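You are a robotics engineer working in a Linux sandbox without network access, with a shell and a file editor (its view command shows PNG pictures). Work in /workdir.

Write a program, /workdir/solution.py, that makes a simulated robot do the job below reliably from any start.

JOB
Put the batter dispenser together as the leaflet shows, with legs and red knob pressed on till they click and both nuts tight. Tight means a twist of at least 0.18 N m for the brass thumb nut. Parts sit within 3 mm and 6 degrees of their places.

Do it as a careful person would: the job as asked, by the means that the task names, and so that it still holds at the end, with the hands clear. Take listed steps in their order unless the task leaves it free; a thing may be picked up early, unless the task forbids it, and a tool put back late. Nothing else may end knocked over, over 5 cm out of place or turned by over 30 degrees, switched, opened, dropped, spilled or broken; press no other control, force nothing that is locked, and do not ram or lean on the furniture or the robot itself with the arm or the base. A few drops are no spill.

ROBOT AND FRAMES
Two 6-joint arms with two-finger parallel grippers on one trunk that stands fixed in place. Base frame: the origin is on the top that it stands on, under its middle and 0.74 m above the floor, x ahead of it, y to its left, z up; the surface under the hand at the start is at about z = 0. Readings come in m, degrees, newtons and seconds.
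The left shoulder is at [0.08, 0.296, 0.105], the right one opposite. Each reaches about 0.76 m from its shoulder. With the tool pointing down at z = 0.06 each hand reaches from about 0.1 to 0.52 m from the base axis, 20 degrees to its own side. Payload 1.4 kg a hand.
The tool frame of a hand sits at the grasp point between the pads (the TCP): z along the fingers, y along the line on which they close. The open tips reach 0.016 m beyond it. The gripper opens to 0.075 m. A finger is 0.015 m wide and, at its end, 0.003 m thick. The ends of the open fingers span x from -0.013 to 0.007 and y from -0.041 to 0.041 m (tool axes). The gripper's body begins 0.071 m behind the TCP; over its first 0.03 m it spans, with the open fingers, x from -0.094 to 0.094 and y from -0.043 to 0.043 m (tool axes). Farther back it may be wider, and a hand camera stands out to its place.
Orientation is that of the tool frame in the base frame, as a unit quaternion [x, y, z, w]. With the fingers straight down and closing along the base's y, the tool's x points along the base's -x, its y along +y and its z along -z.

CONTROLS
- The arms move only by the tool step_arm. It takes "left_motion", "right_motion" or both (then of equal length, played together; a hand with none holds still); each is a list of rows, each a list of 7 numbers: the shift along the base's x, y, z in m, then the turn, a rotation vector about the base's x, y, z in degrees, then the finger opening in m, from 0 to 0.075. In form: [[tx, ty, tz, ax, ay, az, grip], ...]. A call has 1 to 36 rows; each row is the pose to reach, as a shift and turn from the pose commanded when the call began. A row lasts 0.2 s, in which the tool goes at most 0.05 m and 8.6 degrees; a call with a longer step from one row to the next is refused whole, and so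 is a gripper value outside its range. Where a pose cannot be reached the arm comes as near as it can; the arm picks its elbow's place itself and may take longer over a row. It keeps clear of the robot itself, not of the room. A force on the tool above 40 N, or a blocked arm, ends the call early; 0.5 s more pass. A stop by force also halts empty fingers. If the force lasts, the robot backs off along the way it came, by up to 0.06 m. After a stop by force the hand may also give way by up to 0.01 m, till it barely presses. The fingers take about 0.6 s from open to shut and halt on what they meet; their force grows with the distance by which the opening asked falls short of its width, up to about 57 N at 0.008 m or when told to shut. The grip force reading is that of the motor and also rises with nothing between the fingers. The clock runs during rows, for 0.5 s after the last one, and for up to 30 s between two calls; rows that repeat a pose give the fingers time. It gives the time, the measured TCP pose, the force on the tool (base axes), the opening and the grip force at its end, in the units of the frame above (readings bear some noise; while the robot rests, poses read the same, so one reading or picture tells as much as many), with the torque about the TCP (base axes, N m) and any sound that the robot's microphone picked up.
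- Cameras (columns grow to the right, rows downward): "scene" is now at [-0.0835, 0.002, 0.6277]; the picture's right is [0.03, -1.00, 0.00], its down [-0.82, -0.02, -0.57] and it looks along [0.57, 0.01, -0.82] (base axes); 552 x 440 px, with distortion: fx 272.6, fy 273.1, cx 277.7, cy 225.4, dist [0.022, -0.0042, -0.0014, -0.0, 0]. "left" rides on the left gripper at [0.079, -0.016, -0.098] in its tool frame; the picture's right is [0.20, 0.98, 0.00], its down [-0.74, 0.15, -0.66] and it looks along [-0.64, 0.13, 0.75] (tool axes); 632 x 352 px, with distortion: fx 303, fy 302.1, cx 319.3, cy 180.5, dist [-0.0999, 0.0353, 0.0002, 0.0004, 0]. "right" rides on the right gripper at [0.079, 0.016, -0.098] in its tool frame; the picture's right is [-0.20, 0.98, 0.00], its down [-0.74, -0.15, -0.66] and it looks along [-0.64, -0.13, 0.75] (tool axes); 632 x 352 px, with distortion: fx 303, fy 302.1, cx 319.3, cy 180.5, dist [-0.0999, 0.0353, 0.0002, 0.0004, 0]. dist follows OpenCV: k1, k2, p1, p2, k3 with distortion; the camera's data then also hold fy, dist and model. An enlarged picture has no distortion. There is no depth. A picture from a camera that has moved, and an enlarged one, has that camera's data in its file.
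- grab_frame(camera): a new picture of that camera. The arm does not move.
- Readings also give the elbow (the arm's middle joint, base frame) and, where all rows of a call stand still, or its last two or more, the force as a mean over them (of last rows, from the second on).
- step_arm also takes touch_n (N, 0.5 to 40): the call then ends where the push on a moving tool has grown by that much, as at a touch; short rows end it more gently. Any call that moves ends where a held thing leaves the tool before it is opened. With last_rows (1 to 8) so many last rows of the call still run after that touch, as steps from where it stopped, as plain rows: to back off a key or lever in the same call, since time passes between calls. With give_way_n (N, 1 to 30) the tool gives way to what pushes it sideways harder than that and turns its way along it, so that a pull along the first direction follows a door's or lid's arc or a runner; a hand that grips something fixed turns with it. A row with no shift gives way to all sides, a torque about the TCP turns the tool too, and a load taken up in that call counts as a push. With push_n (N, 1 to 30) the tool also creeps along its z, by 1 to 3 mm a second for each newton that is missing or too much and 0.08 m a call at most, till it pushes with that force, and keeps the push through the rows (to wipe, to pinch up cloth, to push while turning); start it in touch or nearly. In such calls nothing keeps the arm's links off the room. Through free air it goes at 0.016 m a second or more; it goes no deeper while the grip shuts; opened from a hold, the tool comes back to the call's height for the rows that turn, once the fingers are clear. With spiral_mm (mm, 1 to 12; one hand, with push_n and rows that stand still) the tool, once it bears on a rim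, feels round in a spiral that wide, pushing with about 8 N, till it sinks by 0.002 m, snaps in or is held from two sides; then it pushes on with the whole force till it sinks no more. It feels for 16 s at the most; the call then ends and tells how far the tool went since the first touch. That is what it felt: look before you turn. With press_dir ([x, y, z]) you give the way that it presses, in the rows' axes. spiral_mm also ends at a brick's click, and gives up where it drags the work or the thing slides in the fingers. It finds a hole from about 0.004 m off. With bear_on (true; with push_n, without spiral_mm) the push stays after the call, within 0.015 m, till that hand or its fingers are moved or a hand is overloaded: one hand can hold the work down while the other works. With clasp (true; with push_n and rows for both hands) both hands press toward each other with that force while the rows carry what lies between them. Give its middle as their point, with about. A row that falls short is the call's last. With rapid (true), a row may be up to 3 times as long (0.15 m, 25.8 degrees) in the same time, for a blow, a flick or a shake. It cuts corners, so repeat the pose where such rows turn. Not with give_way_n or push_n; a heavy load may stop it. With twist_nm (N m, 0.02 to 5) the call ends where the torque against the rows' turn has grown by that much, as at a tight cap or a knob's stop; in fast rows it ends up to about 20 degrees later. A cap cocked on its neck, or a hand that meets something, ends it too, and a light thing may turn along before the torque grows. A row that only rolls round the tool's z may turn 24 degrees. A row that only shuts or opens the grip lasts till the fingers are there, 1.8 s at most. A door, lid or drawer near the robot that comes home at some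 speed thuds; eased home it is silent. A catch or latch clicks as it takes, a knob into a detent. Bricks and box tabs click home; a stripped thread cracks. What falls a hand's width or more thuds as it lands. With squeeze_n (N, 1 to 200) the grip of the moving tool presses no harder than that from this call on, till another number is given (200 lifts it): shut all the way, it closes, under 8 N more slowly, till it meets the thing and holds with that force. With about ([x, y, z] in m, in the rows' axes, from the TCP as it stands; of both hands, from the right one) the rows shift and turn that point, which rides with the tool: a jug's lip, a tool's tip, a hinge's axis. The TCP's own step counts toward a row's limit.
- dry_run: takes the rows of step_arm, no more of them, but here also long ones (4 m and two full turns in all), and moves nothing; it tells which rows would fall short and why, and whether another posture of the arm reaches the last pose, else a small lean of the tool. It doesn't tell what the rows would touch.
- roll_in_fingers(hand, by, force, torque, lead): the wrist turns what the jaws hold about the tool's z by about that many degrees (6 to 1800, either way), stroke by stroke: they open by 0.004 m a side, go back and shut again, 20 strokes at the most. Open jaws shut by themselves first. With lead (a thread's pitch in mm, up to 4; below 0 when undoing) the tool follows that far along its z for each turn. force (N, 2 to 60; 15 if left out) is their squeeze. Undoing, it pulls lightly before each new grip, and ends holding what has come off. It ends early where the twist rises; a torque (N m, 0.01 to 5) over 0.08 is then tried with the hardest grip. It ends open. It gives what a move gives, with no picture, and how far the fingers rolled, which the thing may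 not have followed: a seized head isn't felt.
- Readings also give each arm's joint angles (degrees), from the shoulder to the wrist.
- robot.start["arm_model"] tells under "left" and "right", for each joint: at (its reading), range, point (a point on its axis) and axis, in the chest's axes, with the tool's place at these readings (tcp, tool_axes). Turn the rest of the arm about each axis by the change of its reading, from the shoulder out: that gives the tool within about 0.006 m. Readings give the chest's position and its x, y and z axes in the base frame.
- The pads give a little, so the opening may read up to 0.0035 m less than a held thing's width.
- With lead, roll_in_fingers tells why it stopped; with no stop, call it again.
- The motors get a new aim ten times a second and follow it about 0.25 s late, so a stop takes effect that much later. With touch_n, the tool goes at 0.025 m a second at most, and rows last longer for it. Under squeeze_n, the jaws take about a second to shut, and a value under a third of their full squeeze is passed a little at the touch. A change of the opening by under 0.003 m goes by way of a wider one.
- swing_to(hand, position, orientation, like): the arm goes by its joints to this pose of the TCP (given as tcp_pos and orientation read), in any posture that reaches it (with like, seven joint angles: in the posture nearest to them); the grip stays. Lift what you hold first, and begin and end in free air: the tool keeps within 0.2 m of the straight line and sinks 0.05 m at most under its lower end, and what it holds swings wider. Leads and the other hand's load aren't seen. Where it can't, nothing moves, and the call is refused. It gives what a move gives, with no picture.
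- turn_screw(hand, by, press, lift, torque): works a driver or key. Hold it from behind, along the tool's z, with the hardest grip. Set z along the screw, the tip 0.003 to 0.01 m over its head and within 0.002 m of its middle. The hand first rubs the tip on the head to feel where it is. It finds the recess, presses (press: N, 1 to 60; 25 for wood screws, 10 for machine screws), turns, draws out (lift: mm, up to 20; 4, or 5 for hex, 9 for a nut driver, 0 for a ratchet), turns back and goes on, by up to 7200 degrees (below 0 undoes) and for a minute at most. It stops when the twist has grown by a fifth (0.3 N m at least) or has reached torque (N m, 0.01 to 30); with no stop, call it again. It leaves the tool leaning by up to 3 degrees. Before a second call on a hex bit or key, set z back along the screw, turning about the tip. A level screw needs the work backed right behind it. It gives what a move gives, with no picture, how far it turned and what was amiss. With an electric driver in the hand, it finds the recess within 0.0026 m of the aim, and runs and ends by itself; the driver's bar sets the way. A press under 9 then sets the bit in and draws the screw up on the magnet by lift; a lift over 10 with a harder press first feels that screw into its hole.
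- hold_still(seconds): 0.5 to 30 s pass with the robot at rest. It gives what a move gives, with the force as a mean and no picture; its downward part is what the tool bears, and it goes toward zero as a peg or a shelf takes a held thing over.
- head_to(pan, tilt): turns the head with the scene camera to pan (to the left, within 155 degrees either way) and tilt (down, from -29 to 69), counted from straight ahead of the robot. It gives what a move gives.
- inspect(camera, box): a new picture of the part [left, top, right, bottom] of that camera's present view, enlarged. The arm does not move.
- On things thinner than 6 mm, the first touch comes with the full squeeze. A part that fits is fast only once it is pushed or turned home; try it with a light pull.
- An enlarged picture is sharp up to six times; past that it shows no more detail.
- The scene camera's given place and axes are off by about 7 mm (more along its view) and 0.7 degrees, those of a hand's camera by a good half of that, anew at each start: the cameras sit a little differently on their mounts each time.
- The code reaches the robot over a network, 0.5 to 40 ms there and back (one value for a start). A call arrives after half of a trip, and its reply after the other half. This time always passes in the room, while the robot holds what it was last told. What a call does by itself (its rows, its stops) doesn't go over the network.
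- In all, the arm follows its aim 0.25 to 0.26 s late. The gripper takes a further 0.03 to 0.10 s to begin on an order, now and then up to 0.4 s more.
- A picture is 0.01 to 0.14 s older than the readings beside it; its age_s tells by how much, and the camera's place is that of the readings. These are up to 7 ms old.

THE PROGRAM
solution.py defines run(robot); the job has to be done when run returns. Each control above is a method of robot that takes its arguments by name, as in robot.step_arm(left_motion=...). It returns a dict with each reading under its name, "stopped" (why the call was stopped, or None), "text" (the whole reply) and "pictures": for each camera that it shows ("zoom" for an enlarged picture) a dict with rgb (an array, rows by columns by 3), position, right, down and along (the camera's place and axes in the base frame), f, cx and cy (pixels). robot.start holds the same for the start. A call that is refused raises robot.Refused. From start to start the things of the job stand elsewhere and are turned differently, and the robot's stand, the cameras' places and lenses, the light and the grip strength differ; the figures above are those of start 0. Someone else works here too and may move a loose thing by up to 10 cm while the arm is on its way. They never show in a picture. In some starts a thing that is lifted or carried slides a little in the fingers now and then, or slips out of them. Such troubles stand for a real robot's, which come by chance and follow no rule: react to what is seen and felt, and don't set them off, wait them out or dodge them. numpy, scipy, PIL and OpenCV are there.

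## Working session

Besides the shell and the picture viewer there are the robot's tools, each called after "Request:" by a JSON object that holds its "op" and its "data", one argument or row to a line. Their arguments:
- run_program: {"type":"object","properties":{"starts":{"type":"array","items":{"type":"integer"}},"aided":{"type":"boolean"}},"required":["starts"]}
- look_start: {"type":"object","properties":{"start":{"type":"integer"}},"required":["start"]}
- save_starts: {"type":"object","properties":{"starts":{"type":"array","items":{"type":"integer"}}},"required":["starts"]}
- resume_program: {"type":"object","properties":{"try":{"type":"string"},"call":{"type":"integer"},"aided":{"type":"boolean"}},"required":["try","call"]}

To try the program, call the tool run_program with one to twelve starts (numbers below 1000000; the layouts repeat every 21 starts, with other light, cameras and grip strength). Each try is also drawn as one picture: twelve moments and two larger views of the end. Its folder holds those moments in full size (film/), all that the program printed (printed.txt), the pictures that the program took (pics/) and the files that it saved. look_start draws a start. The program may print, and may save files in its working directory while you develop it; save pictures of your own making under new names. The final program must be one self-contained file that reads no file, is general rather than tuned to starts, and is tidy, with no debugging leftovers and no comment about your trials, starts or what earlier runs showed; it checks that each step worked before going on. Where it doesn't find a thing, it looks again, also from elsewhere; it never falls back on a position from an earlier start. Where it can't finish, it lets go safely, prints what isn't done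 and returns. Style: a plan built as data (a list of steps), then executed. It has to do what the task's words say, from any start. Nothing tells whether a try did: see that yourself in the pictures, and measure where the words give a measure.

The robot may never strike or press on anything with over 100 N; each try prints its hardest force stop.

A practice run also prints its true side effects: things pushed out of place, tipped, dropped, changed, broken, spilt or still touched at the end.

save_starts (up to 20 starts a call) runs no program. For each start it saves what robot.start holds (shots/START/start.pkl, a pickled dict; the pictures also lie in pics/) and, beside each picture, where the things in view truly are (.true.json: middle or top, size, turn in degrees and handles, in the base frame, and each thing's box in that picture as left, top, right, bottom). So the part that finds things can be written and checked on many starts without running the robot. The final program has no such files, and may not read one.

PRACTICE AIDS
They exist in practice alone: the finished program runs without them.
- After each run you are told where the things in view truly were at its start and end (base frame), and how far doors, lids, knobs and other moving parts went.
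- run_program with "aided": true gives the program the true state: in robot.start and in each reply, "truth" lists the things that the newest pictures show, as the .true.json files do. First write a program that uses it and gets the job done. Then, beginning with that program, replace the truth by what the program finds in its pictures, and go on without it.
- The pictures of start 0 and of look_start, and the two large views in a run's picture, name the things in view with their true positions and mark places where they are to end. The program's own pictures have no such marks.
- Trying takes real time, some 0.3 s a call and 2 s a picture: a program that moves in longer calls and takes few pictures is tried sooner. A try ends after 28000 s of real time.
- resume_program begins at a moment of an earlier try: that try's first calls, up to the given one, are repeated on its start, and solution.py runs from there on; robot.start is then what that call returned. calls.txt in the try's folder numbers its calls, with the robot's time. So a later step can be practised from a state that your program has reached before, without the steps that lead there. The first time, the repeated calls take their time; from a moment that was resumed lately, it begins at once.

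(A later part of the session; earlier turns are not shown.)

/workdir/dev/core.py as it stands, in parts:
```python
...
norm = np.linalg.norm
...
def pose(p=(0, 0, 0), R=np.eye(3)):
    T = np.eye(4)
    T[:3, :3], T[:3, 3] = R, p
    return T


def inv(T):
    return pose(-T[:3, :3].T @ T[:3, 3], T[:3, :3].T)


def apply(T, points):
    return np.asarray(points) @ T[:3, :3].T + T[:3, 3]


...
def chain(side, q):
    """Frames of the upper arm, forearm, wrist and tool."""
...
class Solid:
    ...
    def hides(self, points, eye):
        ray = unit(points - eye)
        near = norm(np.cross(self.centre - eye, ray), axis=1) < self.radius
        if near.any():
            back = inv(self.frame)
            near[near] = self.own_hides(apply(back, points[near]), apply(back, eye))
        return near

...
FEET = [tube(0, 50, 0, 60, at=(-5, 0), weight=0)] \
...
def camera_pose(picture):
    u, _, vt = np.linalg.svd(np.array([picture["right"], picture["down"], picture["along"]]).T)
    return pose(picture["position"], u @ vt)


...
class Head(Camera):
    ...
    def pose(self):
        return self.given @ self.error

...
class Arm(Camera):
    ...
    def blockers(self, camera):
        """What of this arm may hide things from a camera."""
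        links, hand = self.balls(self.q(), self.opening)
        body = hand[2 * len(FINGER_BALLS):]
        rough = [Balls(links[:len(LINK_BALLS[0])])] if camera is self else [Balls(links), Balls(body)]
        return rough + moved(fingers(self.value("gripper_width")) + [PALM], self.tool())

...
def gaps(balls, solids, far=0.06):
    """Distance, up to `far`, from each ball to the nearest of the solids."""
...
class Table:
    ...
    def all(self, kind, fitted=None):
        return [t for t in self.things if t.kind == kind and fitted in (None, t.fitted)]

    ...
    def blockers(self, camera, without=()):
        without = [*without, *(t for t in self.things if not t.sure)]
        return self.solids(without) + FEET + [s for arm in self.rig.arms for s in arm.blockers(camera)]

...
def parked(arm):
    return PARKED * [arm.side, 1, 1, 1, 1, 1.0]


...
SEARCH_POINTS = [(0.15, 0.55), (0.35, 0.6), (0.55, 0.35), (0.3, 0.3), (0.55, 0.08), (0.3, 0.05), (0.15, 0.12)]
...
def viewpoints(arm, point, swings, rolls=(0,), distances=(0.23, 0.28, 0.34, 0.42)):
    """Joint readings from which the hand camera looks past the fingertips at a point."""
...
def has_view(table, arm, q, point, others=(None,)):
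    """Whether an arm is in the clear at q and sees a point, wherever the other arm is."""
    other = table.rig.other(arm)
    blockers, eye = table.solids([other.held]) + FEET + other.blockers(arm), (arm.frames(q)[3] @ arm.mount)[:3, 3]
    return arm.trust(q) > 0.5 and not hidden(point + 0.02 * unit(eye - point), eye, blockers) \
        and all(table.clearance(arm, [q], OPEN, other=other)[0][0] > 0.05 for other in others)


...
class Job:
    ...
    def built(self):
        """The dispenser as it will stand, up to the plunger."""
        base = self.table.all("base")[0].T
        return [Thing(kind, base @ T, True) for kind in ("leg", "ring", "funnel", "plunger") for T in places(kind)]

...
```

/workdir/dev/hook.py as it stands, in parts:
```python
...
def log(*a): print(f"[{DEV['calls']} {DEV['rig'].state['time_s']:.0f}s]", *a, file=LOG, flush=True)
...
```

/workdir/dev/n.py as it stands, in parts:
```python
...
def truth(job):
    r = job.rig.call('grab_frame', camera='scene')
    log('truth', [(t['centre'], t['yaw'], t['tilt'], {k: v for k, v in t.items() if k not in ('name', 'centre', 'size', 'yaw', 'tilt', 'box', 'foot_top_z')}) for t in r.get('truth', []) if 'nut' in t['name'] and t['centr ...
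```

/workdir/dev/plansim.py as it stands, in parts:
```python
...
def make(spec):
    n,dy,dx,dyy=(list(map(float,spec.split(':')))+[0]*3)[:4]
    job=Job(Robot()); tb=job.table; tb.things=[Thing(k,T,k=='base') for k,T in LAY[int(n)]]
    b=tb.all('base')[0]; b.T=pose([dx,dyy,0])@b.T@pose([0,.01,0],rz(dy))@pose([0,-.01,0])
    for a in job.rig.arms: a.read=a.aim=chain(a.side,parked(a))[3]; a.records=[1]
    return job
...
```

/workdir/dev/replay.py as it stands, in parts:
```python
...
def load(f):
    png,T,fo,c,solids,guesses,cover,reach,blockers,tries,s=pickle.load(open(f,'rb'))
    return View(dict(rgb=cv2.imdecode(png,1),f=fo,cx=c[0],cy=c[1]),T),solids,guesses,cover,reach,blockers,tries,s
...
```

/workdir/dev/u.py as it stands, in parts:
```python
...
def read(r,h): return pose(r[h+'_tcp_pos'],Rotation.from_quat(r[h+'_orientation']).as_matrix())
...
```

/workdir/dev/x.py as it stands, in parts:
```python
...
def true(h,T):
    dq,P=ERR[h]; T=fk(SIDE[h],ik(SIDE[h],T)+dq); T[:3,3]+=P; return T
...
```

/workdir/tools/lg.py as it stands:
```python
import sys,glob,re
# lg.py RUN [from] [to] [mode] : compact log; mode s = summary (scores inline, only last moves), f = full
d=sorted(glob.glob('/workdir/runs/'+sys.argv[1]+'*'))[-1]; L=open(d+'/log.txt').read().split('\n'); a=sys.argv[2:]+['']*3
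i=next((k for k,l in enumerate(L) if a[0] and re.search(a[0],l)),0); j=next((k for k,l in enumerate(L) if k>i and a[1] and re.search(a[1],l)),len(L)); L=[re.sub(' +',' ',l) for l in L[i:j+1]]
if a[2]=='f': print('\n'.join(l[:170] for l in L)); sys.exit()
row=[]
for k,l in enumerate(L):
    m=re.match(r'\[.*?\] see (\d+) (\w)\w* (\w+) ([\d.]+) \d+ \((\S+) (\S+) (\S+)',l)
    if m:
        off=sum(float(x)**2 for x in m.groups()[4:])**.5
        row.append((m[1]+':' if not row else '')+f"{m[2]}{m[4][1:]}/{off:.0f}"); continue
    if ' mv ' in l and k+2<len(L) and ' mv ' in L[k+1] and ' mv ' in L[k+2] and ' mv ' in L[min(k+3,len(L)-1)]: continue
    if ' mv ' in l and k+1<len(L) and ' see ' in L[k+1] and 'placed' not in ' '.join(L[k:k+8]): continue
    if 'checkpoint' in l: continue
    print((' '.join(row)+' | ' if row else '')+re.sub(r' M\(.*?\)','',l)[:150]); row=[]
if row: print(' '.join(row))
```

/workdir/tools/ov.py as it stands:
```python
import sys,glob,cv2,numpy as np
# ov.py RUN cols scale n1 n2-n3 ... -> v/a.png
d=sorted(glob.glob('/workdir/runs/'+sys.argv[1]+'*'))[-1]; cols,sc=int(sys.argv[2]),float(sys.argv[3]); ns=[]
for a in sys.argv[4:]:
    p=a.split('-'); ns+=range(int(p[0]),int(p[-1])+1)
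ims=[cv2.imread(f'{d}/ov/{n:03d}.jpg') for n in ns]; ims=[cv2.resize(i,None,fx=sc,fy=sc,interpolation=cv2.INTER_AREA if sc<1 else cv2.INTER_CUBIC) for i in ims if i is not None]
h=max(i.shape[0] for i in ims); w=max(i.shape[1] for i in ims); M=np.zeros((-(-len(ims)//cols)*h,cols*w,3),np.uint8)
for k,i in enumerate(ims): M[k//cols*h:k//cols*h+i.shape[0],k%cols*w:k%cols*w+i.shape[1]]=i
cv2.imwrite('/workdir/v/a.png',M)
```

View /workdir/v/a.png

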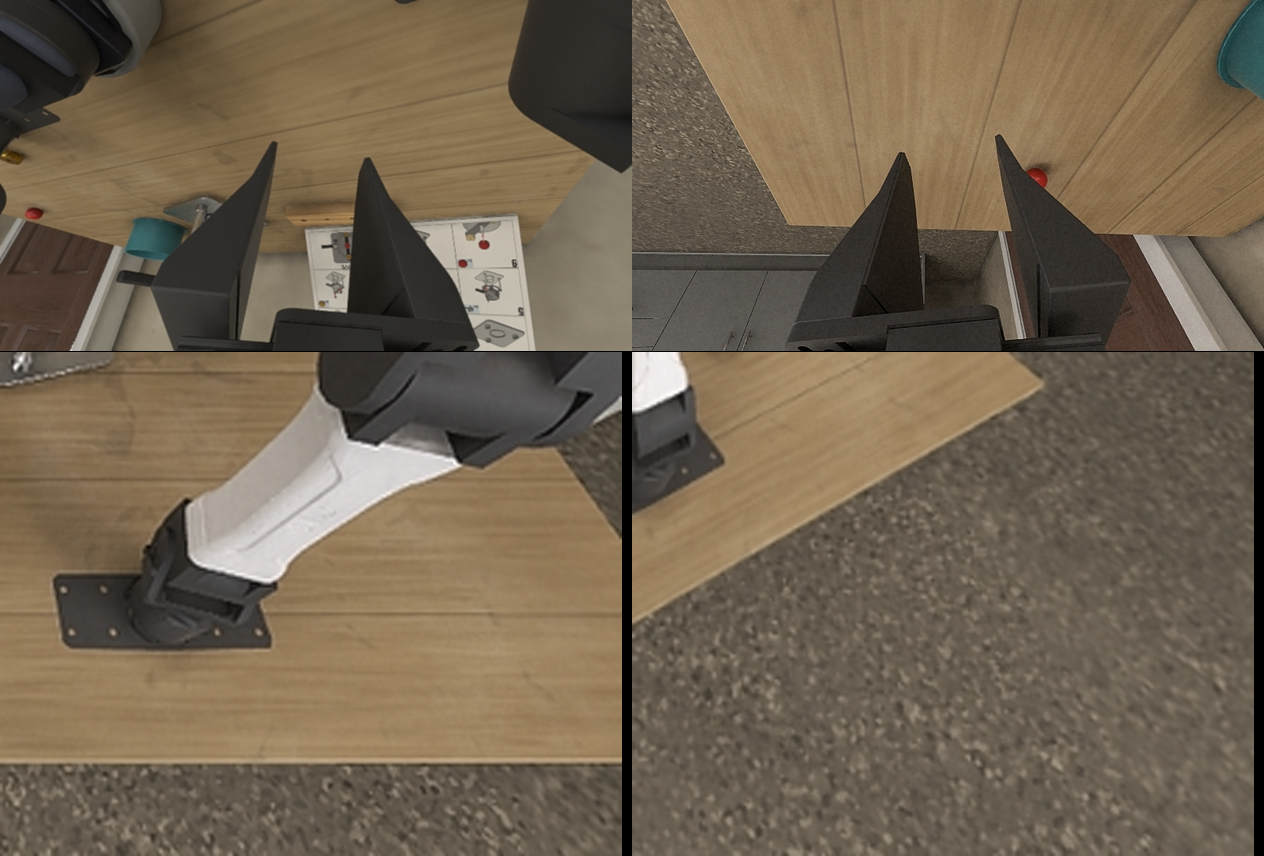

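```bash
cd /workdir && cat dev/plansim.py dev/u.py dev/ed.py; cd dev; export OMP_NUM_THREADS=1; timeout 300 python3 plansim.py 3
```

```text
# plansim.py [route] layout[:dyaw[:dx:dy]] ... : the plan without a robot or pictures
from u import *
import core,io,contextlib
LAY=pickle.load(open('/workdir/dev/layouts.pkl','rb'))
ROUTE='route' in sys.argv
EV=[]
class Robot:
    class Refused(Exception): pass
    def __init__(s): s.start=pickle.load(open('/workdir/shots/0/start.pkl','rb'))
def send(arm,poses,openings=None,**k):
    for T in poses:
        if slack(joints(arm.side,T))<-.5: arm.barred.append(joints(arm.side,T)); raise Setback('limit')
    arm.read=arm.aim=poses[-1]
    if openings is not None: arm.opening=openings[-1]
    arm.rig.heard+='snap'; return False
Arm.send=send
if not ROUTE:
    Table.route=lambda s,arm,goal:[goal]
    Arm.follow=lambda arm,qs,*a,**k: (_ for _ in ()).throw(Setback('nan')) if np.isnan(qs).any() else send(arm,[chain(arm.side,qs[-1])[3]])
    core.post_watcher=lambda *a:[]
core.spot=lambda *a:True; core.holds=lambda *a:True; core.anchored=lambda *a:[]
def meas(t,arm,l): arm.held.T=arm.tool()@arm.grip; return True
core.measure=meas; core.find_standing=lambda t,th,l:th.T
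def sure(s,*a):
    for t in s.table.things: t.sure=True
Survey.glance=sure; Survey.update=sure
core.screw_down=lambda t,arm,nut,g,sw: EV.append(f'sw{arm.name[0]}{sw:.0f}') if sw<70 else 0
def press(arm,goal,seat): arm.glide(goal@inv(arm.grip)); return True
core.press=press
_fetch=Job.fetch
def fetch(j,th,h): EV.append(f"{th.kind[:3]}:{h.arm.name[0]}{tilt_of(h.grasp):.0f}"+(f"({h.merit:.1f})" if h.merit<.6 else '')) if (h.merit<.6 or PB) else 0; _fetch(j,th,h)
Job.fetch=fetch; PB=0
_pb=Job.put_by
def pb(j,th,*a):
    global PB; PB=1; r=_pb(j,th,*a); PB=0; EV.append(('^' if th.kind in('nut','knob') and th.T[2,3]>.01 else '>') if r else f'{th.kind[:3]}X'); return r
Job.put_by=pb
_to=core.take_over
def to(t,g,h): EV.append(f"HO:{h.arm.name[0]}{tilt_of(h.grasp):.0f}({h.merit:.1f})"); _to(t,g,h)
core.take_over=to
def carry_out(job,step):
    for _ in range(ATTEMPTS):
        if job.count(step.what)<step.count:
            try: step.action(job,step.what)
            except Setback as e: print(f'{step.title}: {e}'); job.recover()
    return job.count(step.what)>=step.count
def make(spec):
    n,dy,dx,dyy=(list(map(float,spec.split(':')))+[0]*3)[:4]
    job=Job(Robot()); tb=job.table; tb.things=[Thing(k,T,k=='base') for k,T in LAY[int(n)]]
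    b=tb.all('base')[0]; b.T=pose([dx,dyy,0])@b.T@pose([0,.01,0],rz(dy))@pose([0,-.01,0])
    for a in job.rig.arms: a.read=a.aim=chain(a.side,parked(a))[3]; a.records=[1]
    return job
if __name__=='__main__':
  for spec in [a for a in sys.argv[1:] if a!='route']:
    job=make(spec); EV.clear(); t0=time.time(); res='ok'; out=io.StringIO()
    with contextlib.redirect_stdout(out):
        for i,step in enumerate(PLAN):
            if not carry_out(job,step): res=f'FAIL{i}'; break
    msgs=sorted({l.split(': ')[-1][:40] for l in out.getvalue().splitlines()})
    print(spec,res,' '.join(EV[:14]),msgs or '',f'{time.time()-t0:.0f}s',flush=True)
import sys,pickle,json,glob,time
sys.path.insert(0,'/workdir/dev')
from core import *
np.set_printoptions(precision=2,suppress=True,linewidth=170)
def draw(view,items,blockers=(),sc=1,gamma=.75,label=''):
    im=cv2.resize((255*(view.rgb[...,::-1]/255)**gamma).astype(np.uint8),None,fx=sc,fy=sc,interpolation=cv2.INTER_CUBIC)
    for model,T in items:
        e=view.outline(model,T,blockers)
        if not len(e.point): continue
        uv,n,_=view.project(e,T); d,q=view.match(uv,n,e.dark,2)
        for p,a,b in zip((uv+.5)*sc-.5,d,q):
            x,y=int(round(p[0])),int(round(p[1])); im[y:y+2,x:x+2]=(0,255,0) if b>.3 and abs(a)<1.2 else (0,0,255)
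    cv2.putText(im,label,(3,16),0,.55,(0,255,255),1)
    return im
def mont(ims,cols,out='/workdir/v/a.png',sc=1):
    ims=[cv2.resize(i,None,fx=sc,fy=sc,interpolation=cv2.INTER_AREA) for i in ims]
    h=max(i.shape[0] for i in ims); w=max(i.shape[1] for i in ims); M=np.zeros((-(-len(ims)//cols)*h,cols*w,3),np.uint8)
    for k,i in enumerate(ims): M[k//cols*h:k//cols*h+i.shape[0],k%cols*w:k%cols*w+i.shape[1]]=i
    cv2.imwrite(out,M)
def read(r,h): return pose(r[h+'_tcp_pos'],Rotation.from_quat(r[h+'_orientation']).as_matrix())
KIND={'dispenser base':'base','drip cup':'cup','carrier ring':'ring','batter funnel':'funnel','valve plunger':'plunger','guide bar':'bar','dispenser leg':'leg','brass thumb nut':'nut','red plunger knob':'knob','drying block':'block','funnel rest':'rest','dispenser leaflet':'leaflet'}
OFF={'base':(0,10,12),'cup':(0,0,18),'ring':(1,8,14),'funnel':(44,0,70),'plunger':(0,0,74),'bar':(0,0,5),'leg':(0,0,65),'nut':(0,0,6.5),'knob':(0,0,12.5),'block':(0,0,11),'rest':(0,0,37.5),'leaflet':(0,0,133)}
def truepose(t):
    k=KIND[t['name']]; return k,pose(t['centre'],rz(t['yaw']))@pose(-np.array(OFF[k])*MM)
def surveylog(s):
    L=pickle.load(open(glob.glob(f'/workdir/runs/01[12]_start{s}/log.pkl')[0],'rb'))
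    tr={}
    al=[t for l in L for t in l['truth'] or []]+[t for c in ('scene','left','right') for t in json.load(open(f'/workdir/shots/{s}/pics/000_{c}.true.json'))['things']]
    tr=[]
    for t in al:
        if not any(o['name']==t['name'] and norm(np.subtract(o['centre'],t['centre']))<.02 for o in tr): tr.append(t)
    return L,[truepose(t) for t in tr]
LAYOUTS=[s for s in range(20) if s!=13]
class Fake:
    def __init__(s,n): s.start=pickle.load(open(f'/workdir/shots/{n}/start.pkl','rb'))
def faketable(n):
    rig=Rig(Fake(n)); tb=Table(rig); L,tr=surveylog(n)
    tb.things=[Thing(k,T) for k,T in tr]
    for a in rig.arms: a.read=a.aim=chain(a.side,parked(a))[3]
    tb.all('base')[0].fitted=True
    return rig,tb
def sub(f,a,b,n=1):
    import glob
    f=glob.glob('/workdir/src/'+f+'*')[0] if '/' not in f else '/workdir/'+f
    s=open(f).read(); assert a in s,(f,a); open(f,'w').write(s.replace(a,b,n))
def swap(f,first,last,new):
    """replace from `first` up to (not including) `last`"""
    import glob
    f=glob.glob('/workdir/src/'+f+'*')[0] if '/' not in f else '/workdir/'+f
    s=open(f).read(); i=s.index(first); j=s.index(last,i+1) if last else len(s); open(f,'w').write(s[:i]+new+s[j:])
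3 ok bar:l45 > barX HO:l60(1.0) nut:r-12(0.2) >  71s
```

```bash
cd /workdir/dev && export OMP_NUM_THREADS=1 && cat > cover.py <<'E'
from plansim import *
import core
def seen(cam,T,tb,P,far=.75):
    c=apply(inv(T),P); l=cam.lens; uv=c[:,:2]/c[:,2:]*l['f']+[l['cx'],l['cy']]
    ok=(c[:,2]>.02)&(uv>25).all(1)&(uv<cam.size-25).all(1)&(norm(c,axis=1)<far)
    for s in tb.blockers(cam):
        for d in ([0,0,0],[.012,0,0],[-.012,0,0],[0,.012,0],[0,-.012,0]): ok[ok]=~s.hides(P[ok]+d,T[:3,3])
    return ok
X,Y=np.meshgrid(np.arange(.66,-.03,-.02),np.arange(.7,-.72,-.02),indexing='ij'); P=np.c_[X.ravel(),Y.ravel(),np.full(X.size,.01)]
def show(A,B):
    for i in range(X.shape[0]): print(f'{X[i,0]:5.2f}',''.join('#' if gaps(np.r_[P[i*X.shape[1]+j],.01][None],FEET)[0]<0 else '.' if a else str(min(b,9)) if b else 'X' for j,(a,b) in enumerate(zip(A.reshape(X.shape)[i],B.reshape(X.shape)[i]))))
if __name__=='__main__':
    job=make(sys.argv[1]); tb=job.table; tb.things=[t for t in tb.things if t.kind in('base','rest','block','leaflet')]+job.built()
    H=pickle.load(open('/workdir/runs/034_start45/s0.pkl','rb'))[0].rig.head if 0 else job.rig.head
    A=np.zeros(len(P),bool)
    for f in ('798','800','802'):
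        j=json.load(open(f'/workdir/runs/034_start45/pics/{f}_zoom.json')); A|=seen(H,camera_pose(j),tb,P,1.2)
    B=np.zeros(len(P),int)
    for arm in job.rig.arms:
        for x,y in eval(sys.argv[2]) if sys.argv[2:] else SEARCH_POINTS:
            point=np.array([x,y*arm.side,.02])
            q=next((q for q in viewpoints(arm,point,(0,30,-30,60,-60),(0,35,-35),(.45,.36,.28)) if has_view(tb,arm,q,point)),None)
            if q is None: print('none',arm.name,x,y); continue
            arm.read=chain(arm.side,q)[3]; arm.rig.state[arm.name+'_gripper_width']=.044; B+=seen(arm,arm.pose(),tb,P,.6)
        arm.read=chain(arm.side,parked(arm))[3]
    show(A,B)
E
python3 cover.py 3
```

```text
 0.66 ................2XXXXXXXXXXXXXXXXXXXXXX1........22111..................
 0.64 ................2XXXXXXXXXXXXXXXXXXXXXX1.......33111221................
 0.62 1...............2XXXXXXXXXXXXXXXXXXXXXX1......333212211...............1
 0.60 .................XXXXXXXXXXXXXXXXXXXXXX1......43222221.................
 0.58 .................XXXXXXXXXXXXXXXXXXXXXXX.....45222322X....XXX1.........
 0.56 .................XXXXXXXXXXXXXXXXXXXXXXX.....45323321X...XXXXX1........
 0.54 ..................XXXXXXXXXXXXXXXXXXXXX......43232221....XXXXX13.......
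 0.52 ............................................543222222...XXXXXX13.......
 0.50 ............................21..............332214211..XXXXXX133.......
 0.48 ............................XXXXXXXXXX.....2X3.32411..XXXX.XX13........
 0.46 ............................XXXXXXXXXXX....XX.142111..XXXXXXX2.........
 0.44 ............................XXXXXXXXXXX......2.12XX2..XXXXXXX3.........
 0.42 ............................XXXXXXXXXXX.....X..2.X222..XXXXXX..........
 0.40 ...................................XXX........X1...11..XXXXX...........
 0.38 .............................................X2X...2...................
 0.36 .............................................XX.......................1
 0.34 1............................................XX.......................1
 0.32 1....................................................................11
 0.30 11...................................................................11
 0.28 11..................................................................111
 0.26 111.................................................................111
 0.24 111................................................................1112
 0.22 2221...............................................................1222
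 0.20 2222..............................................................22222
 0.18 22222.............................................................22222
 0.16 22222..........XXX...................................XXX.........122222
 0.14 222221........XXXXXX...............................XXXXXX........122222
 0.12 1111111.......XXXXXXX.............................XXXXXXX.......11X1111
 0.10 1111X11......XX###########...................###########XX......11X1111
 0.08 XXXX1111.....XX###########...................###########XX.....11111XXX
 0.06 X1111111....XXX###########........XXX........###########XXX....11111111
 0.04 111111111..XXXX###########.......X###X.......###########XXXX..111111111
 0.02 1111111111XXXXX###########.......#####.......###########XXXXX1111111111
-0.00 1111111111XXXXXXXXXX............X#####X............XXXXXXXXXX1111111111
-0.02 1111111111XXXXXXXXXX.............#####.............XXXXXXXXXX1111111111
```

```bash
cd /workdir && python3 tools/lg.py 034_start63 "STEP 4" "SETBACK" f | cut -c1-150 | head -90; python3 tools/ov.py 034_start63 4 0.5 72-87
```

```text
[139 221s] STEP 4 press in leg 2
[140 221s] HOLD leg 1.02 left 45 [30, 30] (424 264 10)
[144 231s] see 076 left grp4 0.59 425 (-0.6 3.7 -2.6 -0.2 -0.1 -0.1)
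[146 236s] see 077 left grp4 0.58 405 (0.1 -1.2 -0.3 -0.1 0.0 -0.3)
[149 239s] see 078 left grp4 0.55 456 (0.8 -2.8 -0.3 0.4 0.1 0.5)
[152 242s] see 079 left grp4 0.57 458 (0.2 -0.1 0.2 0.0 -0.0 -0.0)
[154 246s] picked F(-0.1 0.2 -1.1) M(-0.07 -0.06 -0.05) a-r(0.3 0.5 3.4) w10.8 off (-0.5 -0.0 -1.0 0.0 0.2 0.0)
[157 255s] see 080 left grp6 0.80 207 (1.5 -1.0 1.1 -0.3 -0.0 0.3)
[158 255s] see 081 scene grp6 0.72 316 (0.3 0.2 -0.1 -0.0 0.0 -0.1)
[158 255s] see 082 left leg 0.40 60 (0.7 0.1 -0.7 -0.4 0.1 0.0)
[158 255s] see 083 scene leg 0.35 43 (-0.2 -0.4 -0.5 -0.3 -0.2 -0.0)
[158 255s] measured True (-0.1 3.7 41.0 -0.0 -0.6 -0.1) slid (0.4 0.5 0.5 -0.0 -0.3 0.0) local (-1.6 0.9 -1.1 0.4 0.0 -0.3)
[159 260s] mv 3 (1.2 0.4 30.4 0.6 0.1 -0.0) F(0.0 -1.3 0.4) M(0.11 -0.02 0.02) a-r(-1.0 0.5 1.2) w10.8
[160 261s] mv 3 (1.2 1.0 23.4 0.4 -0.1 -0.1) F(0.5 -1.7 1.5) M(0.13 0.02 -0.01) a-r(-2.0 -0.1 1.8) w10.8
[161 262s] mv 3 (-0.7 -0.3 20.0 -0.2 0.4 0.0) F(0.2 -1.2 0.6) M(0.12 0.00 0.01) a-r(-1.8 -0.1 1.8) w10.8
[162 262s] see 084 left grp6 0.76 337 (0.4 0.0 -0.3 -0.1 0.0 -0.1)
[163 262s] see 085 scene grp6 0.76 255 (0.3 0.2 -0.1 -0.0 0.0 -0.1)
[163 262s] see 086 left leg 0.39 61 (0.4 -0.8 -0.5 -0.9 0.0 0.0)
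[163 262s] see 087 scene leg 0.28 38 (-1.1 2.1 0.9 1.6 0.5 -0.1)
[163 262s] measured True (-1.3 -1.4 20.8 -0.9 0.3 0.2) slid (-0.3 0.0 0.3 0.1 -0.4 -0.1) local (-2.0 0.9 -0.9 0.4 -0.0 -0.2)
[164 266s] mv 3 (-0.9 -1.7 17.1 -0.5 -0.0 0.2) F(0.0 0.7 0.4) M(-0.03 0.03 0.04) a-r(-0.3 1.4 0.3) w10.8
[165 267s] mv 3 (-0.2 0.5 12.8 0.5 0.2 0.1) F(-0.1 1.2 -1.6) M(0.01 -0.01 0.02) a-r(-0.3 1.5 1.4) w10.8
[166 268s] mv 4 (0.4 0.6 9.0 0.3 -0.0 0.1) F(0.1 -0.3 -0.1) M(0.05 -0.04 0.01) a-r(-0.7 1.2 -1.5) w10.8
[166 268s] entered True -3.0
[167 270s] mv 5 (1.5 -0.7 1.7 0.0 -0.1 0.2) F(0.0 -1.3 4.2) M(0.14 0.04 0.06) a-r(-1.7 2.2 -6.2) w10.8
[168 271s] mv 4 (0.6 -0.8 0.1 -0.0 -0.1 0.1) F(-0.8 1.0 6.6) M(0.11 0.04 0.03) a-r(-0.8 2.2 -11.6) w10.8
[169 273s] mv 4 (1.4 -2.8 -1.3 -0.9 -0.4 0.1) F(-1.7 4.6 9.2) M(0.16 0.05 0.04) a-r(-1.3 3.2 -18.1) w10.8
[170 274s] mv 5 (2.2 -6.8 -2.9 -2.0 -0.8 -0.1) F(-3.4 8.0 14.3) M(0.28 0.05 0.06) a-r(-1.6 5.9 -26.3) w10.8
[171 276s] mv 5 (3.0 -12.1 -4.2 -3.9 -1.0 -0.2) F(-4.9 12.0 17.3) M(0.27 0.05 0.06) a-r(-2.2 9.3 -36.7) w10.8
[172 277s] mv 5 (2.8 -13.3 -1.9 -4.3 -1.0 -0.2) F(-2.1 5.1 -1.7) M(-0.33 -0.10 -0.03) a-r(0.2 0.7 -2.2) w10.8
[173 279s] mv 5 (-2.0 -1.2 1.6 -0.4 0.6 -0.3) F(-0.4 1.7 -6.5) M(-0.20 -0.09 0.00) a-r(3.2 -7.2 23.6) w10.8
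[174 279s] see 088 left grp6 0.67 353 (-3.2 2.7 0.6 -0.1 -0.2 -1.7)
[175 279s] see 089 scene grp6 0.66 305 (-1.6 4.6 -0.7 0.2 0.1 -1.8)
[175 279s] see 090 left leg 0.48 40 (0.4 -0.6 0.4 -0.1 -0.2 0.0)
[175 279s] see 091 scene leg 0.67 23 (-1.7 3.7 1.1 3.0 1.1 -0.2)
[175 279s] measured True (-0.4 -0.9 3.5 2.0 1.8 1.3) slid (1.4 -0.4 -4.6 0.2 2.6 -0.2) local (1.9 -2.5 -1.4 0.5 0.2 1.4)
[176 282s] mv 4 (5.7 -10.0 35.2 -2.7 -0.9 0.4) F(-0.9 -1.1 0.0) M(0.02 -0.01 0.01) a-r(-0.6 0.3 4.4) w10.8
[177 284s] mv 5 (0.3 -1.4 18.0 -0.5 -0.5 -0.4) F(-1.7 5.8 -1.3) M(-0.07 -0.06 0.02) a-r(-0.2 1.2 0.5) w10.8
[178 285s] mv 3 (-0.7 -0.3 16.2 -0.1 -0.1 0.1) F(0.2 -1.0 -0.5) M(-0.14 0.01 -0.02) a-r(0.5 1.4 2.3) w10.8
[179 286s] mv 5 (0.0 0.1 8.3 0.0 0.0 0.1) F(1.7 -1.8 -0.4) M(0.02 -0.03 0.01) a-r(-0.3 1.0 -0.0) w10.8
[179 286s] entered True -3.7
[180 288s] mv 5 (0.4 0.3 2.6 -0.2 -0.1 0.2) F(-0.5 1.3 4.0) M(0.12 0.06 0.00) a-r(-0.6 0.7 -5.6) w10.8
[181 289s] mv 4 (0.3 -0.2 1.0 -0.5 -0.2 0.2) F(0.3 3.6 7.0) M(0.12 0.04 0.02) a-r(-0.3 0.7 -11.0) w10.8
[182 290s] mv 4 (0.3 -3.6 -0.4 -1.5 -0.6 0.1) F(-0.3 4.8 13.9) M(0.37 0.13 -0.08) a-r(0.2 3.1 -17.5) w10.8
[183 292s] mv 5 (2.2 -7.8 -2.2 -2.9 -1.0 0.1) F(-3.5 10.5 14.5) M(0.30 0.07 0.08) a-r(-1.2 5.9 -25.5) w10.8
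[184 294s] mv 5 (3.4 -15.2 -4.4 -4.9 -1.3 -0.1) F(-4.2 13.0 18.6) M(0.21 0.11 0.00) a-r(-1.8 11.2 -35.1) w10.8
[185 295s] mv 5 (3.1 -16.3 -1.7 -5.2 -1.1 -0.1) F(-2.0 7.5 4.8) M(0.07 -0.02 0.01) a-r(0.2 0.8 -2.7) w10.8
[186 297s] mv 5 (0.4 -7.5 1.7 -2.1 0.2 -0.1) F(0.9 -1.1 -6.1) M(-0.13 -0.05 0.00) a-r(1.2 -4.7 23.2) w10.8
[187 297s] see 092 left grp6 0.63 331 (-1.8 2.5 0.4 0.2 -0.4 -1.0)
[188 297s] see 093 scene grp6 0.63 277 (-3.0 8.4 -1.4 0.4 0.0 -2.9)
[188 297s] see 094 left leg 0.36 43 (0.4 0.4 -0.1 0.4 -0.1 0.0)
[188 297s] see 095 scene leg 0.65 21 (-2.3 7.5 2.5 5.0 1.7 -0.1)
[188 297s] measured True (-0.8 -1.6 4.6 2.8 2.2 0.9) slid (4.2 -0.2 -9.0 0.2 5.4 -0.2) local (4.4 -5.2 -1.5 0.4 0.7 2.3)
[189 300s] mv 4 (2.9 -6.8 33.8 -1.8 -0.8 0.2) F(-1.0 2.8 -1.8) M(0.00 -0.02 -0.04) a-r(0.3 0.7 5.1) w10.8
[190 302s] mv 5 (1.6 -0.8 18.3 -0.5 -0.5 -0.1) F(-1.7 2.8 0.3) M(0.06 0.01 0.10) a-r(-0.7 1.1 0.8) w10.8
[191 303s] mv 3 (0.0 0.8 16.6 0.1 0.1 -0.1) F(-0.4 1.1 -0.8) M(-0.05 -0.02 0.00) a-r(-0.9 0.4 2.5) w10.8
[192 305s] mv 5 (-0.3 -0.4 8.7 0.1 0.1 -0.3) F(1.0 0.9 0.6) M(0.06 0.02 0.00) a-r(-0.5 1.6 -0.1) w10.8
[192 305s] entered True -3.3
[193 306s] mv 5 (0.7 -0.7 4.0 -0.4 -0.2 -0.0) F(-0.7 2.3 5.7) M(0.17 0.05 0.02) a-r(-1.1 1.4 -7.1) w10.8
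[194 308s] mv 4 (1.0 -3.1 2.5 -1.3 -0.4 -0.1) F(-1.9 4.9 7.2) M(0.26 0.02 0.01) a-r(-1.0 2.9 -12.7) w10.8
[195 309s] mv 4 (2.5 -8.5 0.3 -2.6 -0.7 -0.1) F(-2.0 5.9 10.7) M(0.41 0.09 0.05) a-r(-1.9 7.1 -18.4) w10.8
[196 310s] mv 5 (4.9 -16.1 -2.5 -4.4 -1.2 -0.3) F(-2.7 4.6 10.1) M(0.31 0.09 0.05) a-r(-3.4 13.0 -25.5) w10.8
[197 312s] mv 5 (7.3 -24.6 -5.9 -6.4 -1.8 -0.4) F(-3.4 5.6 10.2) M(0.30 0.09 0.13) a-r(-4.6 19.7 -34.0) w10.8
[198 313s] mv 5 (6.4 -26.1 -3.9 -6.7 -1.7 -0.7) F(-3.1 3.4 1.0) M(0.17 0.02 0.04) a-r(0.9 1.1 -2.0) w10.8
[199 315s] mv 6 (5.9 -24.2 18.7 -5.5 -1.2 -0.7) F(0.5 0.0 -1.8) M(-0.03 -0.01 -0.03) a-r(0.7 0.5 7.2) w10.8
[200 315s] see 096 left grp6 0.75 171 (-0.3 1.7 0.0 0.2 0.0 -0.3)
[201 315s] see 097 scene grp6 0.64 260 (-3.0 8.3 -1.6 0.4 0.1 -2.6)
[201 315s] see 098 left leg 0.18 61 (-0.1 -2.0 0.2 -1.5 -0.3 -0.0)
[201 315s] see 099 scene leg 0.18 36 (-1.4 5.8 -0.9 4.4 1.0 0.1)
[201 315s] measured False (6.2 -26.5 19.3 -5.9 -1.2 -0.3) slid (0.0 0.0 0.0 0.0 0.0 0.0) local (5.6 -6.8 -1.5 0.2 0.7 2.6)
[201 315s] SETBACK the leg is not seen in the hand
```

View /workdir/v/a.png

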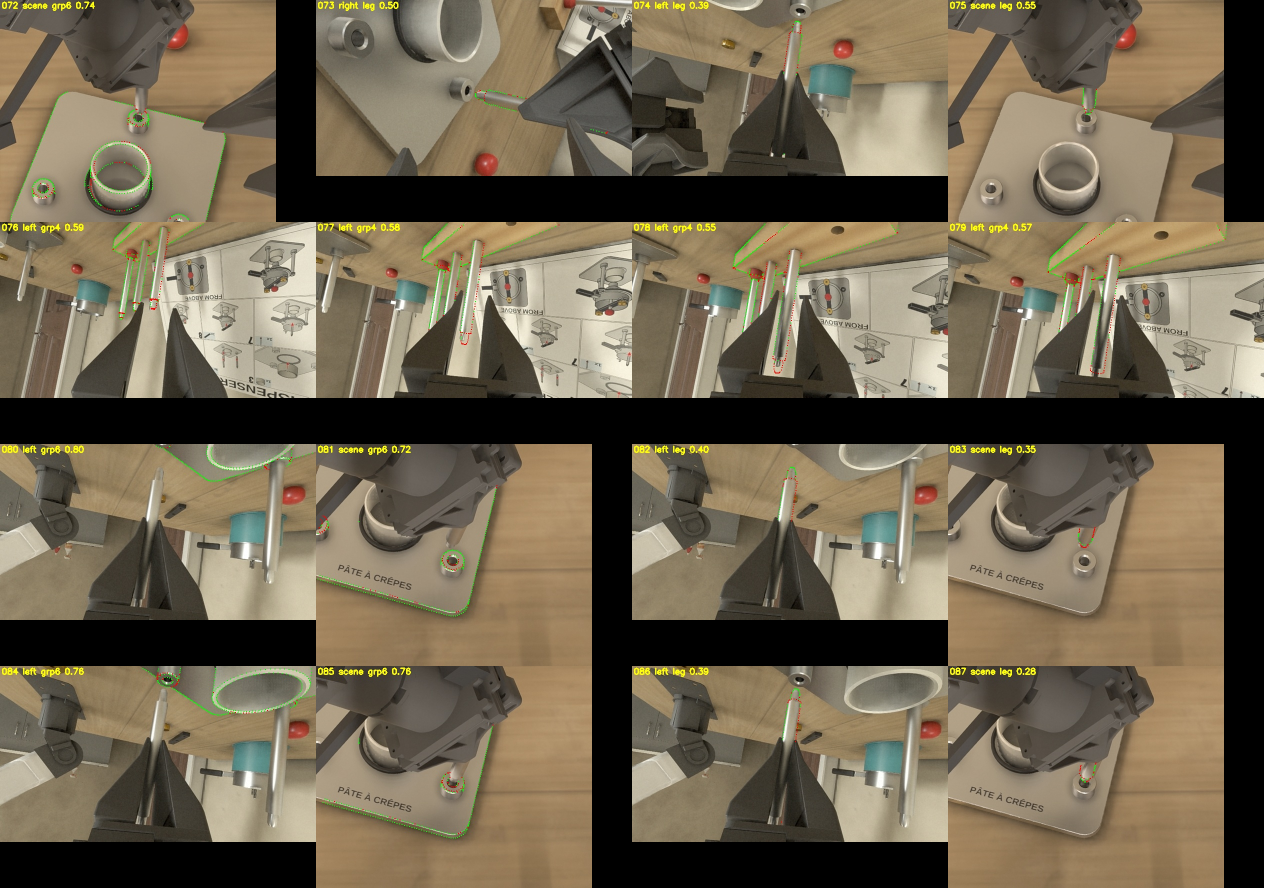

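```bash
cd /workdir && python3 tools/ov.py 034_start63 2 1 86 87 90 91 94 95; python3 tools/lg.py 034_start63 "STEP 3" "STEP 4" f | tail -12 | cut -c1-150; grep -n '"leg"' -B1 -A3 src/20_shapes.py
```

```text
[130 206s] mv 3 (-0.5 1.0 12.9 0.4 0.3 0.0) F(-0.6 0.8 -0.6) M(0.04 0.02 0.04) a-r(0.7 0.7 2.0) w10.8
[131 207s] mv 3 (1.3 -1.3 13.7 -0.1 -0.3 0.1) F(-0.6 -0.1 0.8) M(0.08 0.00 0.01) a-r(-0.2 1.8 1.2) w10.8
[132 208s] mv 3 (0.2 -0.5 12.5 -0.1 0.0 0.1) F(0.1 -0.3 0.0) M(0.01 -0.01 0.01) a-r(-0.4 2.3 2.3) w10.8
[133 210s] mv 4 (0.3 -0.3 9.4 -0.2 -0.2 0.1) F(-0.1 0.2 0.9) M(0.05 0.03 0.00) a-r(-0.3 1.9 -1.0) w10.8
[134 214s] mv 16 (0.4 0.4 6.2 -0.1 0.0 0.2) F(0.4 0.8 -0.4) M(0.00 -0.03 0.03) a-r(-0.7 1.4 2.1) w10.8
[134 214s] entered True -5.8
[135 215s] mv 5 (0.5 0.6 0.3 -0.2 -0.1 0.2) F(0.1 0.2 1.6) M(0.14 0.10 -0.01) a-r(-0.7 1.1 -1.2) w10.8
[136 216s] reply step_arm None {'heard': 'snap'}
[136 216s] mv 4 (0.3 0.1 -0.6 -0.3 -0.1 0.1) F(-0.2 0.7 5.9) M(0.36 0.12 0.00) a-r(-0.4 1.4 -7.2) w10.8
[137 218s] mv 3 (0.3 0.1 -0.3 -0.3 -0.1 0.1) F(-1.7 0.9 0.1) M(0.07 0.01 0.03) a-r(0.0 0.0 -0.3) w10.8
[139 221s] checkpoint s3 139
[139 221s] STEP 4 press in leg 2
176-    "cup": [Turned([(0, 0.6), (27, 0.6), (27, 35.4), (23.8, 35.4), (23.8, 3), (0, 3)])],
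177:    "leg": [Turned([(0, 0), (2.3, 0), (3.9, 3.7), (3.9, 12), (5.9, 12), (5.9, 117.6), (3.9, 117.6),
178-                    (3.9, 126.3), (2.3, 130), (0, 130)], crease=0.2, ends=3)],
179-    "ring": [tube(53.2, 61.8, 0.6, 11.3, dark=True), box((62, 75.8), (-15.8, 15.8), (0.6, 11.5), dark=True)]
180-    + [tube(4.6, 10.2, 0.4, 11.7, at=s, dark=True) for s in SOCKETS]
```

View /workdir/v/a.png

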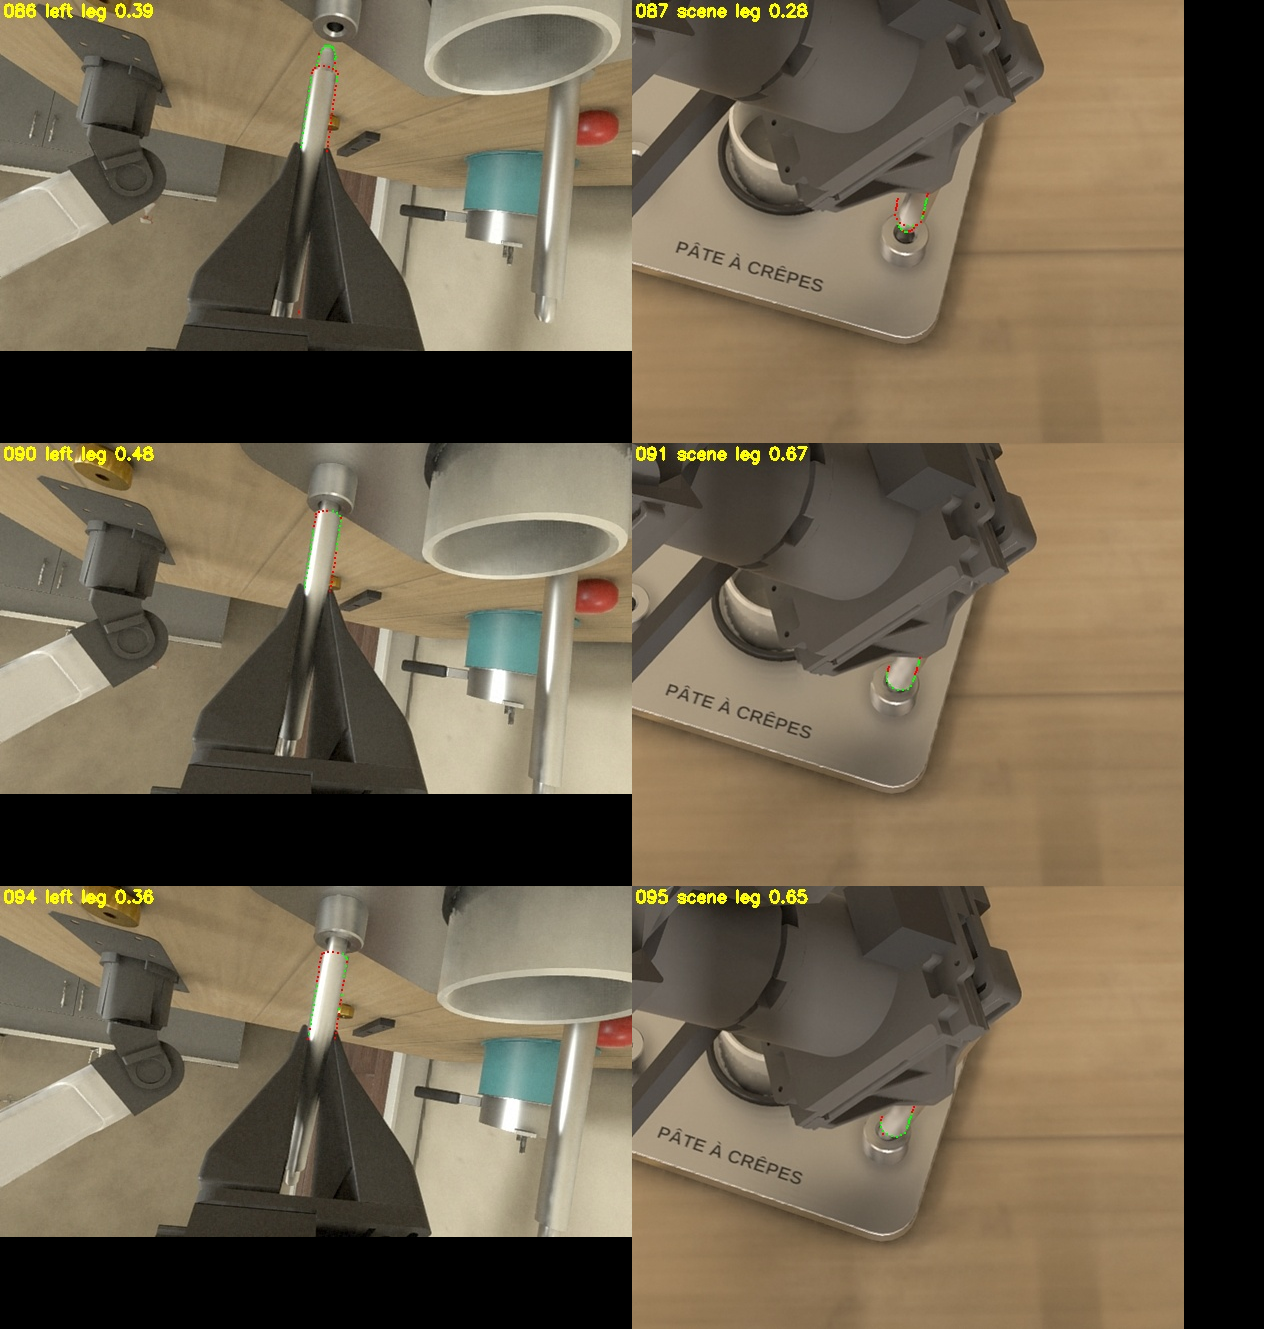

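```bash
cd /workdir && python3 - <<'E'
import pickle,glob,re,collections
for f in sorted(glob.glob('runs/03[1-4]_*/truth.pkl')):
    t=pickle.load(open(f,'rb')) or {}
    out=[]
    for k,v in t.items():
        s=[(o['name'][-4:],o['tilt']) for o in v if o['tilt'] and o['name'] in('dispenser leg','valve plunger') and o['foot_top_z'][0]<.012]
        if s: out.append((k,s))
    if out: print(f[5:16],out[0],out[-1],len(out))
C=collections.Counter(); W=collections.Counter()
for f in sorted(glob.glob('runs/03[1-4]_*/log.txt')):
    L=open(f).read().split('\n'); step=''
    for i,l in enumerate(L):
        if 'STEP' in l: step=re.sub(r'\d','',l.split('STEP')[1]).strip()
        if 'snap' in l:
            j=i; n=0
            while 'entered' not in L[j] and j>i-12: n+=' mv ' in L[j]; j-=1
            C[step,n+1 if 'entered' in L[j] else 'early']+=1
        if 'measured' in l:
            cams={x.split()[4] for x in L[i-3:i] if ' see ' in x}
            W[step,len(cams)]+=1
print(C); print(sorted(W.items()))
E
grep -l "tilt" shots/*/pics/000_scene.true.json | wc -l; python3 - <<'E'
import json,glob
for f in sorted(glob.glob('/workdir/shots/*/pics/000_scene.true.json')):
    print([o['tilt'] for o in json.load(open(f))['things'] if o['name'] in('dispenser leg','valve plunger')],end=' ')
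E
```

```text
031_start17 (183, [(' leg', 1)]) (183, [(' leg', 1)]) 1
031_start18 (221, [(' leg', 1)]) (221, [(' leg', 1)]) 1
031_start30 (140, [(' leg', 1)]) (140, [(' leg', 1)]) 1
032_start44 (113, [(' leg', 1)]) (113, [(' leg', 1)]) 1
032_start62 (176, [(' leg', 1)]) (176, [(' leg', 1)]) 1
033_start63 (1, [(' leg', 7)]) (38, [(' leg', 7)]) 38
034_start61 (152, [(' leg', 1)]) (152, [(' leg', 1)]) 1
034_start63 (1, [(' leg', 7)]) (153, [(' leg', 8)]) 153
034_start72 (186, [(' leg', 1)]) (186, [(' leg', 1)]) 1
Counter({('press in leg', 2): 66, ('press in leg', 1): 31, ('press on the knob', 2): 20, ('press on the knob', 1): 3, ('press in leg', 3): 3, ('press on the knob', 3): 2})
[(('hang the funnel in the ring', 2), 44), (('hang the funnel in the ring', 3), 91), (('lay the bar over plunger and studs', 0), 2), (('lay the bar over plunger and studs', 1), 2), (('lay the bar over plunger and studs', 2), 20), (('lay the bar over plunger and studs', 3), 171), (('lay the ring on the legs', 1), 2), (('lay the ring on the legs', 2), 12), (('lay the ring on the legs', 3), 84), (('press in leg', 2), 38), (('press in leg', 3), 179), (('press on the knob', 2), 8), (('press on the knob', 3), 46), (('set nut  on its stud', 1), 2), (('set nut  on its stud', 2), 36), (('set nut  on its stud', 3), 128), (('set the cup into its seat', 2), 15), (('set the cup into its seat', 3), 87), (('stand the plunger in the funnel', 2), 20), (('stand the plunger in the funnel', 3), 76), (('tighten nut', 1), 106)]
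19
[0, 0, 0, 0] [0, 0, 0, 0] [0, 0, 0, 0] [0, 0, 0, 0] [0, 0, 8, 0] [0, 0, 0, 0] [0, 0, 0, 0] [0, 0, 0, 0] [0, 0, 0, 0] [0, 0, 0, 0] [0, 0, 0, 0] [0, 0, 0, 0] [0, 0, 0, 0] [0, 0, 0, 0] [0, 0, 0, 0] [0, 0, 0, 0] [0, 0, 0, 0] [0, 0, 0, 0] [0, 0, 0, 0] 
```

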